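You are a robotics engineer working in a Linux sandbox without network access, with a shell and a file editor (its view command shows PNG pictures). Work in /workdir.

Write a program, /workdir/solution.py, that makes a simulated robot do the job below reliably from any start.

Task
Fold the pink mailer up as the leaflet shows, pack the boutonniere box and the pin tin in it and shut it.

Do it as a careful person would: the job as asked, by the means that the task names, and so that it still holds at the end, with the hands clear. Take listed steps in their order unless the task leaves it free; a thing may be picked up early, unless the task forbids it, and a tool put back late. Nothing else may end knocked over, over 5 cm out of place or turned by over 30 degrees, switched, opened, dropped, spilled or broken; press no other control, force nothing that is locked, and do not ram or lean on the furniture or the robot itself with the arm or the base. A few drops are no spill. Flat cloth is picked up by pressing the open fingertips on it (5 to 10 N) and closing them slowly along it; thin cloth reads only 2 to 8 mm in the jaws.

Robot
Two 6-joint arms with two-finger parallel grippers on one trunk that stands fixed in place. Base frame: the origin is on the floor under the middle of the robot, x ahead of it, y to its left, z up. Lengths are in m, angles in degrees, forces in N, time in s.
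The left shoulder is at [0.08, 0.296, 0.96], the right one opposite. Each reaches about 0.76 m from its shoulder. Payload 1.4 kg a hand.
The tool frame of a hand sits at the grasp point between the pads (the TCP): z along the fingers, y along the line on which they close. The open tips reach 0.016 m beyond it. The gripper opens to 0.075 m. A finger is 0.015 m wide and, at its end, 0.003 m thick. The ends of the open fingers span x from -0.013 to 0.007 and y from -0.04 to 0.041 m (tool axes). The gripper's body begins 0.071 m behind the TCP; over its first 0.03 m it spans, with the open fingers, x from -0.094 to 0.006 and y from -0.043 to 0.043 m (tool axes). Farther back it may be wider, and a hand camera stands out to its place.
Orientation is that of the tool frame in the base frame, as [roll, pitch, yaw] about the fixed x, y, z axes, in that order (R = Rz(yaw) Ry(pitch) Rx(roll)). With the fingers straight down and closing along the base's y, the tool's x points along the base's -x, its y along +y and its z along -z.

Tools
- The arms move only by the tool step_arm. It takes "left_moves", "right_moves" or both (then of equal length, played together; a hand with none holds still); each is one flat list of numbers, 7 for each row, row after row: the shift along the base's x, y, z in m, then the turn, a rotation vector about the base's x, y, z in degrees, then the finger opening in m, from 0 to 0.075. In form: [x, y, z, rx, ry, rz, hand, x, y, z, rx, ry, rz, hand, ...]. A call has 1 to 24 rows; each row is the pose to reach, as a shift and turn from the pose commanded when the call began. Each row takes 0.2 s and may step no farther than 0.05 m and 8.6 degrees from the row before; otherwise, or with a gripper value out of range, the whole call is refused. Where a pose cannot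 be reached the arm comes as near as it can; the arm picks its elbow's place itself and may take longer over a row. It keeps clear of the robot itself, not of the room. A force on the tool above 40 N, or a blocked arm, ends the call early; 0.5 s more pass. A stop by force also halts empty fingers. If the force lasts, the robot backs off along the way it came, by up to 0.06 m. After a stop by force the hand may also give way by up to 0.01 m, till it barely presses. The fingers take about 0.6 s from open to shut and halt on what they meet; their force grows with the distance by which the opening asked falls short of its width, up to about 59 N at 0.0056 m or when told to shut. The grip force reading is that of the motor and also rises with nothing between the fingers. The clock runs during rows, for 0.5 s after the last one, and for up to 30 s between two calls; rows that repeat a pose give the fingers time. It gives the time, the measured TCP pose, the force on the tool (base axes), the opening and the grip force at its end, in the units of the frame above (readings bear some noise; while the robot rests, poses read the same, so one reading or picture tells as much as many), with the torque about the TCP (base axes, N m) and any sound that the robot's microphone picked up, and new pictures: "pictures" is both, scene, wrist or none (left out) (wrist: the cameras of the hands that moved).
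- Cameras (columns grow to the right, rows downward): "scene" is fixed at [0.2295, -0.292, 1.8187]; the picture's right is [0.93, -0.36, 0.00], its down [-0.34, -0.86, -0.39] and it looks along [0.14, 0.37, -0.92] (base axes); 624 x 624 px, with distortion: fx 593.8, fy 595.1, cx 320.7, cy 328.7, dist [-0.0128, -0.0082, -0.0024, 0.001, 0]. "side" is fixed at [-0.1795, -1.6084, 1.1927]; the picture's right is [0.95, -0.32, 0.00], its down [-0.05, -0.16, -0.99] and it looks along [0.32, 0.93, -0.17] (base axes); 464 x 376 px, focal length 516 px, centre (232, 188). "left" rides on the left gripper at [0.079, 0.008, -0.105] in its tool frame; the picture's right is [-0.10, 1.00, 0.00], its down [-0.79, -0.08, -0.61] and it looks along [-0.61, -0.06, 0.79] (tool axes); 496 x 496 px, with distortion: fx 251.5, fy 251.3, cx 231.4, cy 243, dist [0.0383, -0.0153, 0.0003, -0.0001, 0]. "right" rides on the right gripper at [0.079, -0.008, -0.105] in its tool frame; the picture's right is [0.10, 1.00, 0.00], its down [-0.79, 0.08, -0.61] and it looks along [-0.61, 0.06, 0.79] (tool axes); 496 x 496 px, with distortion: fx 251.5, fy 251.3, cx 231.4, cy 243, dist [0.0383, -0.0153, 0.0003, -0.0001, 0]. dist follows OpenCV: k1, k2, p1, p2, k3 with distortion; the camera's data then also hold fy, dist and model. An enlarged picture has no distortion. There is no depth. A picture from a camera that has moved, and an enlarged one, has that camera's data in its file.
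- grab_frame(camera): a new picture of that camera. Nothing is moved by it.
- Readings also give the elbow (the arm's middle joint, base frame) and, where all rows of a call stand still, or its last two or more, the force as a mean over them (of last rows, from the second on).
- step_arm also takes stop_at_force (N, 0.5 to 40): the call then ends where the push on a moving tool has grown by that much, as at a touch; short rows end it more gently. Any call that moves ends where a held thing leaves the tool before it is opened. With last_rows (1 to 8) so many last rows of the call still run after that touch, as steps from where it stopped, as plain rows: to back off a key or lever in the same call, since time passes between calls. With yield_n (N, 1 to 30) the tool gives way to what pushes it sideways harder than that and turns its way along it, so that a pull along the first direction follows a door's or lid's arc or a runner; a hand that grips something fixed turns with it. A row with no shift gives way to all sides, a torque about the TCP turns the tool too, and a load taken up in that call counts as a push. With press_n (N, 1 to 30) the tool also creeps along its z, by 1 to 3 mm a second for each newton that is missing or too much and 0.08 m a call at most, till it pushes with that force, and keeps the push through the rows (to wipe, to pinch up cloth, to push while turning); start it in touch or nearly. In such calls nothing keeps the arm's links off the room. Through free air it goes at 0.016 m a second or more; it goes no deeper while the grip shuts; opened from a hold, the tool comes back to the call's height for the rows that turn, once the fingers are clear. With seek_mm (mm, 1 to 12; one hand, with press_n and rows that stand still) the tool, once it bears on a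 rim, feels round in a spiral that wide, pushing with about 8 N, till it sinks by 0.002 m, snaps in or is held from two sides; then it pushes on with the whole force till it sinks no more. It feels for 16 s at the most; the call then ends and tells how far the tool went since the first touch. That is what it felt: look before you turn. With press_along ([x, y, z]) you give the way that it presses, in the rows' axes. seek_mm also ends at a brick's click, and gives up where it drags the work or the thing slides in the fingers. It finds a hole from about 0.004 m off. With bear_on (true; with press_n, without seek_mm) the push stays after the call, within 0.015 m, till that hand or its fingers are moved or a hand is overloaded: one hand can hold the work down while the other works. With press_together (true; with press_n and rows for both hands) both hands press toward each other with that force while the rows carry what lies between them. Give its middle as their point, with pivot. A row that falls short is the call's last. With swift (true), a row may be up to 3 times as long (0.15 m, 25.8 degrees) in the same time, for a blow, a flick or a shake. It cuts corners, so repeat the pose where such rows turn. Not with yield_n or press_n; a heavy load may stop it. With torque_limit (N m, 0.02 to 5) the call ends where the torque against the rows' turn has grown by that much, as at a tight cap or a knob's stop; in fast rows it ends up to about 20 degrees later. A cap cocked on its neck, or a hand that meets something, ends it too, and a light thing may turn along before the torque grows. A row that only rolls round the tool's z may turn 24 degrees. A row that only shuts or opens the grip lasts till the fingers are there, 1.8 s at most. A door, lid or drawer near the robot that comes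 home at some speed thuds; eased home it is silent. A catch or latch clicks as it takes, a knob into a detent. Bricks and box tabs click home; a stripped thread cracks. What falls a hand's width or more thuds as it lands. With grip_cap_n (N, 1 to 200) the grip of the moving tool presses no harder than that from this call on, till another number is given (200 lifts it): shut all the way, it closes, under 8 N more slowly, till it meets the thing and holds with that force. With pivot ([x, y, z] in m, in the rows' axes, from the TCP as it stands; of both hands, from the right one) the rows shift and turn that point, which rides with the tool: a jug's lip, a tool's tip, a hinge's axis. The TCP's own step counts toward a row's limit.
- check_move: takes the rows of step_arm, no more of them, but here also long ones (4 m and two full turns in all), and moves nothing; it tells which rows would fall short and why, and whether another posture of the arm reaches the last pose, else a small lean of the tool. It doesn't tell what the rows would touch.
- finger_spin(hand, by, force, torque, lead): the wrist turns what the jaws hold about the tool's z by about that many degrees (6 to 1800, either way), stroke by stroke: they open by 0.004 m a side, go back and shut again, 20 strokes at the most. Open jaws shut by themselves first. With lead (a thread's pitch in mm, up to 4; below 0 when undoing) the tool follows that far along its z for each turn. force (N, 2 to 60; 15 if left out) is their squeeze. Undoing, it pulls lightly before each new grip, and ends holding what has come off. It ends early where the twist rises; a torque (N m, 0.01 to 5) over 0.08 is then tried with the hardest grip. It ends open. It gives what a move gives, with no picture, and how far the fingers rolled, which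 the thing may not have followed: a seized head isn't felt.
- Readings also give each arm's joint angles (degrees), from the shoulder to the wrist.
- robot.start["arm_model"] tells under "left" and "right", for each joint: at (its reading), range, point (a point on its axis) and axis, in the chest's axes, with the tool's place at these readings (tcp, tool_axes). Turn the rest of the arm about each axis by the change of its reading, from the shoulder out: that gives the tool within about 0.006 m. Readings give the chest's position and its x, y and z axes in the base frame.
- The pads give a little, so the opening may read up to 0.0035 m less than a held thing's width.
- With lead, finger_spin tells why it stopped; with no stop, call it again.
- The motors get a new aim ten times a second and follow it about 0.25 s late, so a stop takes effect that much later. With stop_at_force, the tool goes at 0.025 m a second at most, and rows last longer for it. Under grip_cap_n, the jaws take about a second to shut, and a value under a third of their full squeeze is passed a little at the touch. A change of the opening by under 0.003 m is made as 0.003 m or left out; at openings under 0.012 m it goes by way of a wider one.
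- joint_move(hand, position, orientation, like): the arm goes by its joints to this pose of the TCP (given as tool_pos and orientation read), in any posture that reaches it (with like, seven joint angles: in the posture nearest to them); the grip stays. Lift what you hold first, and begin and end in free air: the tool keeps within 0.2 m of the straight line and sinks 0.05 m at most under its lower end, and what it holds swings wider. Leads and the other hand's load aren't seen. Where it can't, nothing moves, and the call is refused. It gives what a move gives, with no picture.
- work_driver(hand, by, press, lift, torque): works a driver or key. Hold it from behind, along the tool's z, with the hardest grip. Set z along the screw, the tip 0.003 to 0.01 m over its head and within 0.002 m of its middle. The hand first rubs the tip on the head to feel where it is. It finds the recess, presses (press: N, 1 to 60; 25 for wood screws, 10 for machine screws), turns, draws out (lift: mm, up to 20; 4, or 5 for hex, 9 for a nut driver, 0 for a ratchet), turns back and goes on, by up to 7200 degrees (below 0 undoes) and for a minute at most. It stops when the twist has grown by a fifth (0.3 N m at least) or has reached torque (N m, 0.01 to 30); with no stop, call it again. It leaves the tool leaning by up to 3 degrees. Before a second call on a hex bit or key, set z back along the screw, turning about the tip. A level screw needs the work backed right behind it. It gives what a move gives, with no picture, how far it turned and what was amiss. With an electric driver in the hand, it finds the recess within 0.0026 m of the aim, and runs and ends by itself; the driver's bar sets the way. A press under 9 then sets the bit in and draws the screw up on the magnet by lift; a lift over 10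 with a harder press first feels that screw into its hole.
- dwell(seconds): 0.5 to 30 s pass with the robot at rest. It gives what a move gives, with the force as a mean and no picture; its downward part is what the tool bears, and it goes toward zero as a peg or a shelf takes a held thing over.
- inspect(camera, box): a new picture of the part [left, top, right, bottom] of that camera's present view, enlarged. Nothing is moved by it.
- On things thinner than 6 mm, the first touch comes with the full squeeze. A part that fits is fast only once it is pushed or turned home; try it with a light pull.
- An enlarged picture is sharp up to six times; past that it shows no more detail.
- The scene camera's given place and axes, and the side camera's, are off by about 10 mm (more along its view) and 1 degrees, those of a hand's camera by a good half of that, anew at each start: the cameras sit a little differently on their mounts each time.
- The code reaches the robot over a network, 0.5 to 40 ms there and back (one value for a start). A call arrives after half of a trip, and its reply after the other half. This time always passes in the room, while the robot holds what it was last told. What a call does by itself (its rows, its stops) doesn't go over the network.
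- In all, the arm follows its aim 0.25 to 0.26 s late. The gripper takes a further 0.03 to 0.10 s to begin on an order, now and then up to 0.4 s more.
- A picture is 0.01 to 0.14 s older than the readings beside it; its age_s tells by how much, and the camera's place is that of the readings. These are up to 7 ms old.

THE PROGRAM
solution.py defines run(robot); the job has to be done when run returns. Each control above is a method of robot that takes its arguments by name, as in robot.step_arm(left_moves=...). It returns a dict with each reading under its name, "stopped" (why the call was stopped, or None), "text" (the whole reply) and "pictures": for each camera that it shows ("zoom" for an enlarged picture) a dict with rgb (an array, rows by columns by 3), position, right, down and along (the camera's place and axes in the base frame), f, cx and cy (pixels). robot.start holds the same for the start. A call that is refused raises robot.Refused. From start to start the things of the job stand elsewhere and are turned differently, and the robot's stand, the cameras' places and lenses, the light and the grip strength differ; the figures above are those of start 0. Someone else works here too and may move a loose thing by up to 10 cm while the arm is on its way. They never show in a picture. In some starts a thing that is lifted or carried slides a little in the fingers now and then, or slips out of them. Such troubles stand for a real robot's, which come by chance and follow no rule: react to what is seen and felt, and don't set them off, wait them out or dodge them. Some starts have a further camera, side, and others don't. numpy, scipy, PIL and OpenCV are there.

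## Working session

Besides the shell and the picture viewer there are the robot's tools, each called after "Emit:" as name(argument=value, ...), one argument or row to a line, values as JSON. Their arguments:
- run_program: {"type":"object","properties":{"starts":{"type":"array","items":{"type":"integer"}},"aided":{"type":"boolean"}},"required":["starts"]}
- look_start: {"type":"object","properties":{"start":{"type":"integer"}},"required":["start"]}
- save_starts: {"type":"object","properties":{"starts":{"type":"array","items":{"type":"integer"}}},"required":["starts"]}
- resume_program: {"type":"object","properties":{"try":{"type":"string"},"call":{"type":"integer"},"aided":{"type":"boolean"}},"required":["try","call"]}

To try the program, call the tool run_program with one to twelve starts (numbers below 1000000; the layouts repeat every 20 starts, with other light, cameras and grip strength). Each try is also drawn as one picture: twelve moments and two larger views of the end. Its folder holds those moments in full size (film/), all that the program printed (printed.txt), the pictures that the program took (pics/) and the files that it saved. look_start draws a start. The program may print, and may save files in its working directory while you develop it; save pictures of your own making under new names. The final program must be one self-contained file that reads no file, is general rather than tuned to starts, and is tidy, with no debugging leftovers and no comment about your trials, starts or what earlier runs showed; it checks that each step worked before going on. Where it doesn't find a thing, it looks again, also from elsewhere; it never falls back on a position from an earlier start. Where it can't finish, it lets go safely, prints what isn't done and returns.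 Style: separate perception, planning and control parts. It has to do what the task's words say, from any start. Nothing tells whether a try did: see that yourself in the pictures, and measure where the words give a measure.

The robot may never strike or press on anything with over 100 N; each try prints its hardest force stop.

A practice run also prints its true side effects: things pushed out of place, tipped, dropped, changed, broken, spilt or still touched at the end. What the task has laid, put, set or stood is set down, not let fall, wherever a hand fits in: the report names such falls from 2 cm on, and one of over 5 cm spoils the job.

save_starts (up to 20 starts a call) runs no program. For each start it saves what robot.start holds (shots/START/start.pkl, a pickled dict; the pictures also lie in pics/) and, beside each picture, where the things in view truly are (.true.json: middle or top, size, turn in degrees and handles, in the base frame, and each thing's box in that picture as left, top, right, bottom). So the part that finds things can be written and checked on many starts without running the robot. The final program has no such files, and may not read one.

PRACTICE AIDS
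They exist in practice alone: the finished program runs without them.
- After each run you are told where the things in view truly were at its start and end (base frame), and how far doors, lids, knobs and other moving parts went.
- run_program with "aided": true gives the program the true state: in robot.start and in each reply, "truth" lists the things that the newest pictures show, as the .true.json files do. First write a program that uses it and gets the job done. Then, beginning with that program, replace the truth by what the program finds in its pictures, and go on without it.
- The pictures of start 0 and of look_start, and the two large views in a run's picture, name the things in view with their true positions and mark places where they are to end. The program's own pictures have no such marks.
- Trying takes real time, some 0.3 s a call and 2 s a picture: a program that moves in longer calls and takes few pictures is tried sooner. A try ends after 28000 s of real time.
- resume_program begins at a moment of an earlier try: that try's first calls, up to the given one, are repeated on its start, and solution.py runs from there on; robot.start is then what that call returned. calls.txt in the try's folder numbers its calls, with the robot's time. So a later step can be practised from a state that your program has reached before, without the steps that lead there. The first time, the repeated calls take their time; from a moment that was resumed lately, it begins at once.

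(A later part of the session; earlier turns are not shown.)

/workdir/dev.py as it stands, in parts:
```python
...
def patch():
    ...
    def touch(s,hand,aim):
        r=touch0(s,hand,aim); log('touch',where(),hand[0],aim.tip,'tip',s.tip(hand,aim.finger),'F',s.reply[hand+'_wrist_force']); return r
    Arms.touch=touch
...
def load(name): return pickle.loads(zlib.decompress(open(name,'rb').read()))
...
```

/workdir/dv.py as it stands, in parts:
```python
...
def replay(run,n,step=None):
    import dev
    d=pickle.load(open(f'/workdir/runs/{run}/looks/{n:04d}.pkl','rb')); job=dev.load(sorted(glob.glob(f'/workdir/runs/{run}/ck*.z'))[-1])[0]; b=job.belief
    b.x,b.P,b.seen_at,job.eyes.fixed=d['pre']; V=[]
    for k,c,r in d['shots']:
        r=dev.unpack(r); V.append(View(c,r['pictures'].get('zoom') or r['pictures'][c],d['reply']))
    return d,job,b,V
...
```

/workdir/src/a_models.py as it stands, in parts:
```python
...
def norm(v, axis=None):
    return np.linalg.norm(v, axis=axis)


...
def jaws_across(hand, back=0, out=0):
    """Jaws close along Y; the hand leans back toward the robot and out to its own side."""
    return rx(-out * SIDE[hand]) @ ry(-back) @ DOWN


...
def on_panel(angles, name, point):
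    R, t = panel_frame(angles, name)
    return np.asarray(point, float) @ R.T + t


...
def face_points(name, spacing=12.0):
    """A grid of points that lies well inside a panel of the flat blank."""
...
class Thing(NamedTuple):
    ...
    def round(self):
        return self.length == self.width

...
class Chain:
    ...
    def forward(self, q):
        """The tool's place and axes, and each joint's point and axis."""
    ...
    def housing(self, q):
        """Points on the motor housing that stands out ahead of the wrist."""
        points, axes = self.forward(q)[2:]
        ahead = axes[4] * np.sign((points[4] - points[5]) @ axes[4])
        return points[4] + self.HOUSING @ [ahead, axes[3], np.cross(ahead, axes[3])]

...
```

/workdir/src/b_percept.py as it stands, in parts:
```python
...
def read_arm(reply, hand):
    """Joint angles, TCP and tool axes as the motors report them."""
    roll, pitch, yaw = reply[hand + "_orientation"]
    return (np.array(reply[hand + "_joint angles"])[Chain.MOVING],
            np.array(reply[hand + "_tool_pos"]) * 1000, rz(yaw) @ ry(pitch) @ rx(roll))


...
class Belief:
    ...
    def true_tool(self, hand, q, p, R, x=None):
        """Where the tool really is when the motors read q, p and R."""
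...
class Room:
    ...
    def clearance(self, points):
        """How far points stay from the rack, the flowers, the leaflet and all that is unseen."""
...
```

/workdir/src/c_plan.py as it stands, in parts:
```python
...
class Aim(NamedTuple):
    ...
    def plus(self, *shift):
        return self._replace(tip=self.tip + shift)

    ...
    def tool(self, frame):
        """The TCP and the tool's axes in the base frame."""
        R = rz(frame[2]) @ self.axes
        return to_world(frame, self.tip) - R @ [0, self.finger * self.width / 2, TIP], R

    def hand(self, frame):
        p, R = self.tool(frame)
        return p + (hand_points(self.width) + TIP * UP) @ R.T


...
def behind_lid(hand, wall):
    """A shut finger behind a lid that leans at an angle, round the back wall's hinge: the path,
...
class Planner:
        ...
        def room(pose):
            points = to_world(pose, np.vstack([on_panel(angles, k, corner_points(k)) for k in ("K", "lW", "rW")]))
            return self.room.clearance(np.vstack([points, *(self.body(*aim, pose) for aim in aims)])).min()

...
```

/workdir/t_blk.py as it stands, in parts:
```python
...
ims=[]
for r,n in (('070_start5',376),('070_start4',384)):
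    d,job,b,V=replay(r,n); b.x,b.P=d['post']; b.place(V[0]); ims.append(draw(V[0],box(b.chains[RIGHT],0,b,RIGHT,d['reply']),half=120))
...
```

```bash
cd /workdir && cat > geo.py <<'E'
import sys; sys.path.insert(0,'/workdir')
from dev import *; import clear, itertools
def dense(k):
    poly=np.array(PANELS[k][3],float); Es=[]
    for a,b in zip(poly,np.roll(poly,-1,0)): Es+=list(np.linspace(a,b,int(norm(b-a)/2.5)+2))
    p=np.vstack([Es,face_points(k,6)[:,:2]]); return np.c_[p,np.full(len(p),1.5)]
D={k:dense(k) for k in NAMES}
def cp(A,names): return np.vstack([on_panel(A,k,D[k]) for k in names])
def blockgap(ch,q,pts):
    P,A=ch.forward(q)[2:]; a=A[4]*np.sign((P[4]-P[5])@A[4]); M=np.array([a,A[3],np.cross(a,A[3])]); d=np.abs((pts-P[4])@M.T-[23,0,0])-[33,29,31]
    return (norm(d.clip(0),1)+d.max(1).clip(None,0)).min()
def gap(aim,pts,dmin=-99):
    c=aim.tip-aim.axes@[0,aim.finger*aim.width/2,0]; P=(pts-c)@aim.axes; P=P[-P[:,2]>dmin]
    return clear.sdf(P,aim.width).min()-1.5 if len(P) else 99
def table(aim): return (aim.hand(WORLD)[:,2]-TABLE).min()
J=load('/workdir/runs/070_start5/ck5.z')[0]; CH=J.belief.chains
def slack(h,aim,pose): return CH[h].slack(*aim.tool(pose))
E
cat > t_bl.py <<'E'
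from geo import *
def aim(a,r,y,back,out,roll): return Aim(vec(56.4+r*cos(a)+7*sin(a),y,r*sin(a)-3*cos(a)),jaws_across(LEFT,back,out)@rz(roll))
def card(B,Ws=(18,30,42)): return np.vstack([cp({'B':B,'lW':w},['lW']) for w in Ws]+[cp({'B':B,'lI':27},['L','B','lBE','lI'])])
print('present')
for wall in (16,25,32,45,55,65,78):
    path,bes,st=behind_lid(LEFT,wall); C=card(wall); print(wall,'entry',[round(gap(path(st).plus(0,dy,0),C)) for dy in (100,80,60,40,20,0)],'tab',round(table(bes)),'push',[round(gap(path(a),card(a),14)) for a in (wall,wall+15,75,90,120,150)])
print(aim(55,85,55,0,90,30).axes.round(2))
for wall,r,x in ((55,85,422),(25,102,370)):
  res=[]; Cs=[card(wall),card(wall-4)]
  for lag,y,back,out,roll in itertools.product((15,22,30) if wall>40 else (9,13),(55,66),(0,5,10),(55,62,70,78),(0,15,30,45,60)):
    A=aim(wall-lag,r,y,back,out,roll); t=table(A)
    if t<4: continue
    g=min(gap(A.plus(0,dy,0),C) for dy in (70,50,30,15,0) for C in Cs); s=min(slack(LEFT,A.plus(0,dy,0),vec(x,0,0)) for dy in (0,120))
    res.append((round(min(g,t,s+5),1),'lag',lag,'y',y,'back',back,'out',out,'roll',roll,'gap',round(g),'tab',round(t),'slack',round(s)))
  for r_ in sorted(res,key=lambda r:-r[0])[:12]: print(wall,*r_)
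E
python3 t_bl.py
```

```text
present
16 entry [45, 33, 16, 7, -9, -13] tab 7 push [-13, -13, -9, -2, 0, 1]
25 entry [45, 34, 23, 11, -4, -12] tab 18 push [-12, -13, -9, -2, 0, 1]
32 entry [45, 34, 22, 8, -6, -12] tab 34 push [-12, -13, -9, -2, 0, 1]
45 entry [41, 32, 24, 7, -8, -14] tab 38 push [-14, -14, -14, -5, -1, 1]
55 entry [41, 33, 18, 2, -10, -13] tab 50 push [-14, -14, -14, -5, -1, 1]
65 entry [41, 33, 21, 4, -9, -12] tab 61 push [-14, -13, -14, -5, -1, 1]
78 entry [41, 33, 26, 12, 5, -2] tab 72 push [-14, -4, -14, -5, -1, 1]
[[-0.9  0.5  0. ]
 [ 0.   0.  -1. ]
 [-0.5 -0.9 -0. ]]
55 3.8 lag 30 y 55 back 10 out 78 roll 0 gap 4 tab 8 slack 21
55 3.0 lag 30 y 66 back 10 out 78 roll 0 gap 3 tab 8 slack 20
55 2.4 lag 30 y 66 back 5 out 70 roll 0 gap 4 tab 21 slack -3
55 2.2 lag 22 y 66 back 10 out 78 roll 0 gap 2 tab 19 slack 20
55 2.0 lag 15 y 66 back 5 out 78 roll 0 gap 3 tab 28 slack -3
55 1.1 lag 30 y 55 back 5 out 70 roll 0 gap 1 tab 21 slack 2
55 0.6 lag 22 y 66 back 5 out 78 roll 0 gap 4 tab 19 slack -4
55 0.2 lag 15 y 66 back 10 out 78 roll 0 gap 0 tab 27 slack 20
55 0.1 lag 22 y 55 back 5 out 78 roll 0 gap 0 tab 19 slack -2
55 -0.6 lag 15 y 66 back 5 out 78 roll 15 gap -1 tab 28 slack 0
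55 -0.6 lag 30 y 55 back 5 out 78 roll 0 gap 5 tab 9 slack -6
55 -0.8 lag 30 y 66 back 10 out 70 roll 0 gap -1 tab 20 slack 30
25 -9.6 lag 13 y 66 back 0 out 70 roll 0 gap -9 tab 6 slack -15
25 -10.0 lag 13 y 66 back 0 out 70 roll 15 gap -10 tab 6 slack -3
25 -10.8 lag 13 y 66 back 5 out 70 roll 0 gap -11 tab 6 slack 24
25 -11.6 lag 13 y 66 back 10 out 70 roll 0 gap -12 tab 5 slack 36
25 -11.9 lag 9 y 66 back 10 out 62 roll 15 gap -12 tab 22 slack 52
25 -12.2 lag 9 y 66 back 5 out 70 roll 15 gap -12 tab 13 slack 31
25 -12.3 lag 13 y 55 back 10 out 70 roll 0 gap -12 tab 5 slack 36
25 -12.3 lag 13 y 66 back 5 out 70 roll 15 gap -12 tab 6 slack 29
25 -12.4 lag 13 y 55 back 5 out 70 roll 0 gap -12 tab 6 slack 29
25 -12.4 lag 13 y 66 back 0 out 62 roll 15 gap -12 tab 15 slack 9
25 -12.5 lag 13 y 55 back 0 out 70 roll 0 gap -12 tab 6 slack -3
25 -12.5 lag 13 y 66 back 5 out 62 roll 0 gap -12 tab 16 slack 33
```

```bash
cd /workdir && sed -i 's/(0,15,30,45,60))/(0,-12,-24,-36,-48))/; s/(55,62,70,78)/(48,55,62,70)/; s/^for wall in (16.*/for wall in ():/' t_bl.py && python3 t_bl.py
```

```text
present
[[-0.9  0.5  0. ]
 [ 0.   0.  -1. ]
 [-0.5 -0.9 -0. ]]
55 8.4 lag 30 y 66 back 5 out 55 roll -36 gap 9 tab 8 slack 13
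55 6.5 lag 30 y 66 back 5 out 48 roll -48 gap 7 tab 13 slack 22
55 6.1 lag 22 y 66 back 5 out 55 roll -48 gap 6 tab 11 slack 23
55 5.8 lag 30 y 66 back 5 out 62 roll -24 gap 9 tab 6 slack 4
55 5.4 lag 30 y 55 back 5 out 70 roll -12 gap 7 tab 6 slack 0
55 5.3 lag 30 y 55 back 5 out 62 roll -24 gap 5 tab 6 slack 8
55 5.2 lag 30 y 66 back 10 out 70 roll -12 gap 5 tab 8 slack 28
55 5.0 lag 30 y 55 back 5 out 55 roll -36 gap 5 tab 8 slack 16
55 4.6 lag 15 y 66 back 5 out 62 roll -48 gap 5 tab 5 slack 23
55 4.5 lag 22 y 66 back 5 out 62 roll -36 gap 8 tab 5 slack 12
55 3.8 lag 22 y 55 back 5 out 62 roll -36 gap 4 tab 5 slack 17
55 3.2 lag 30 y 66 back 10 out 62 roll -24 gap 3 tab 8 slack 33
25 -9.6 lag 13 y 66 back 0 out 70 roll 0 gap -9 tab 6 slack -15
25 -10.8 lag 13 y 66 back 5 out 70 roll 0 gap -11 tab 6 slack 24
25 -11.6 lag 13 y 66 back 10 out 70 roll 0 gap -12 tab 5 slack 36
25 -11.9 lag 9 y 66 back 0 out 55 roll -24 gap -12 tab 8 slack 14
25 -12.2 lag 9 y 66 back 0 out 62 roll -12 gap -12 tab 9 slack 6
25 -12.3 lag 13 y 55 back 10 out 70 roll 0 gap -12 tab 5 slack 36
25 -12.4 lag 13 y 55 back 5 out 70 roll 0 gap -12 tab 6 slack 29
25 -12.4 lag 13 y 66 back 5 out 55 roll -24 gap -12 tab 5 slack 39
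25 -12.4 lag 13 y 66 back 10 out 55 roll -12 gap -12 tab 16 slack 65
25 -12.5 lag 9 y 66 back 5 out 62 roll -12 gap -13 tab 13 slack 34
25 -12.5 lag 13 y 55 back 0 out 70 roll 0 gap -12 tab 6 slack -3
25 -12.5 lag 13 y 66 back 5 out 62 roll 0 gap -12 tab 16 slack 33
```

```bash
cd /workdir && cat > t_fore2.py <<'E'
import sys; sys.path.insert(0,'/workdir')
from dv import *; import dev; from e_job import *
for r,n in (('070_start5',173),('070_start5',313),('070_start4',None),('070_start6',None),('070_start14',None),('070_start8',None),('070_start0',None)):
  for f in sorted(glob.glob(f'runs/{r}/looks/*.pkl')):
    d=pickle.load(open(f,'rb')); k=int(f[-8:-4])
    if (n and k!=n) or 'swing_lid>approach' not in d['where'] or k>400: continue
    d,job,b,V=replay(r,k); h=d['cameras'][0]; ch=b.chains[h]; q,p,R=read_arm(d['reply'],h); H=ch.housing(q); pf,Rf=ch.forward(q)[:2]; b.x=d['post'][0]; pt,Rt=b.true_tool(h,q,p,R); H=(H-pf)@(Rt@Rf.T).T+pt
    print(r,k,h,q.round(),(H.min(0)-[0,0,730]).round(),(H.max(0)-[0,0,730]).round(),job.planner.room.clearance(H).min().round(),d['reply'][h+'_wrist_force'])
E
python3 t_fore2.py
```

```text
070_start5 173 left [-7. 66. 75. 46. 19. -6.] [549. 327.  74.] [614. 394. 143.] -20.0 [0.9, -0.8, 0.7]
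070_start5 313 left [-6. 77. 49. 52. 23.  3.] [608. 322.  93.] [674. 388. 164.] -67.0 [-0.2, 0.1, 2.4]
070_start4 163 left [-5. 70. 66. 44. 24. -3.] [574. 329.  81.] [637. 394. 144.] 57.0 [0.5, 0.7, 0.5]
070_start4 334 left [-2. 68. 59. 42. 36.  6.] [602. 306. 132.] [671. 368. 204.] 35.0 [-4.0, -0.1, 0.8]
070_start6 203 left [-6. 72. 62. 45. 24. -1.] [583. 331.  84.] [646. 395. 148.] 128.0 [1.3, 0.1, -1.3]
070_start6 328 left [-3. 67. 61. 40. 35.  7.] [597. 304. 137.] [667. 367. 209.] 132.0 [0.6, 0.4, 0.3]
070_start14 177 left [-12.  86.  35.  75.  21. -14.] [586. 365.  57.] [661. 430. 130.] 94.0 [-0.7, 0.0, -0.3]
070_start14 318 left [-9. 70. 55. 52. 32.  3.] [597. 342. 132.] [666. 409. 203.] 97.0 [-2.9, -0.8, 0.8]
070_start8 194 left [-5. 53. 96. 29. 28.  2.] [506. 313. 107.] [570. 377. 174.] 56.0 [1.5, 1.4, -1.6]
070_start8 354 left [-3. 67. 61. 41. 33.  8.] [596. 299. 135.] [666. 362. 209.] 69.0 [1.2, 0.9, -0.4]
070_start0 150 right [-9. 74. 55. 54. 26. -9.] [ 582. -410.   77.] [ 652. -343.  145.] 158.0 [-3.5, 1.1, 1.0]
070_start0 334 right [-7. 68. 58. 44. 36.  2.] [ 597. -393.  131.] [ 667. -328.  200.] 150.0 [-2.5, -0.3, 0.9]
```

```bash
cd /workdir && cat remap.py | head -20; ls -d runs/060_start* | tr '\n' ' '
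```

```text
import sys; sys.path.insert(0,'/workdir')
from dev import *
def remap(job,pose=None,places=None):
    v=job.planner.room.view; r,g,b=cv2.split(v.rgb); total=r+g+b+30; table=v.wood>0.7
    v.bare=v.wood*((g-b)/total>0.62*np.median(((g-b)/total)[table]))
    covers=[to_world(pose,corner_points(n)) for n in NAMES]+[thing_points(t,p) for t,p in places.items()]
    job.planner.room=Room(v,covers)
if __name__=='__main__':
  ims=[]
  for n in (0,1,3,6,8,14,17):
    job=load(f'runs/060_start{n}/ck1.z')[0]; remap(job,job.belief.pose,job.places); pl=job.planner; R=pl.room
    im=R.view.from_above(R.view.rgb,R.xs,R.ys).astype(np.uint8); im[np.abs(R.distance)<5]=(0,255,255); ims.append(im[::-1,::-1].copy())
    print(n,R.front,R.right,job.places[TIN],np.round(pl.grasps(TIN,job.places[TIN],[35],pl.standing_card())[:2]).tolist(),np.round(pl.grasps(TIN,job.places[TIN],[-25,0,20,35])[:2]).tolist())
  cv2.imwrite('v/a.png',np.vstack([np.hstack((ims+[0*ims[0]])[i*4:i*4+4]) for i in range(2)])[...,::-1])
runs/060_start0 runs/060_start1 runs/060_start14 runs/060_start17 runs/060_start3 runs/060_start6 runs/060_start8 
```

```bash
cd /workdir && cat > solution.py <<'E'
import sys
sys.path.insert(0,'/workdir')
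import dev
def run(robot):
    dev.run(robot,upto=0)
E
```

```text
(no output)
```

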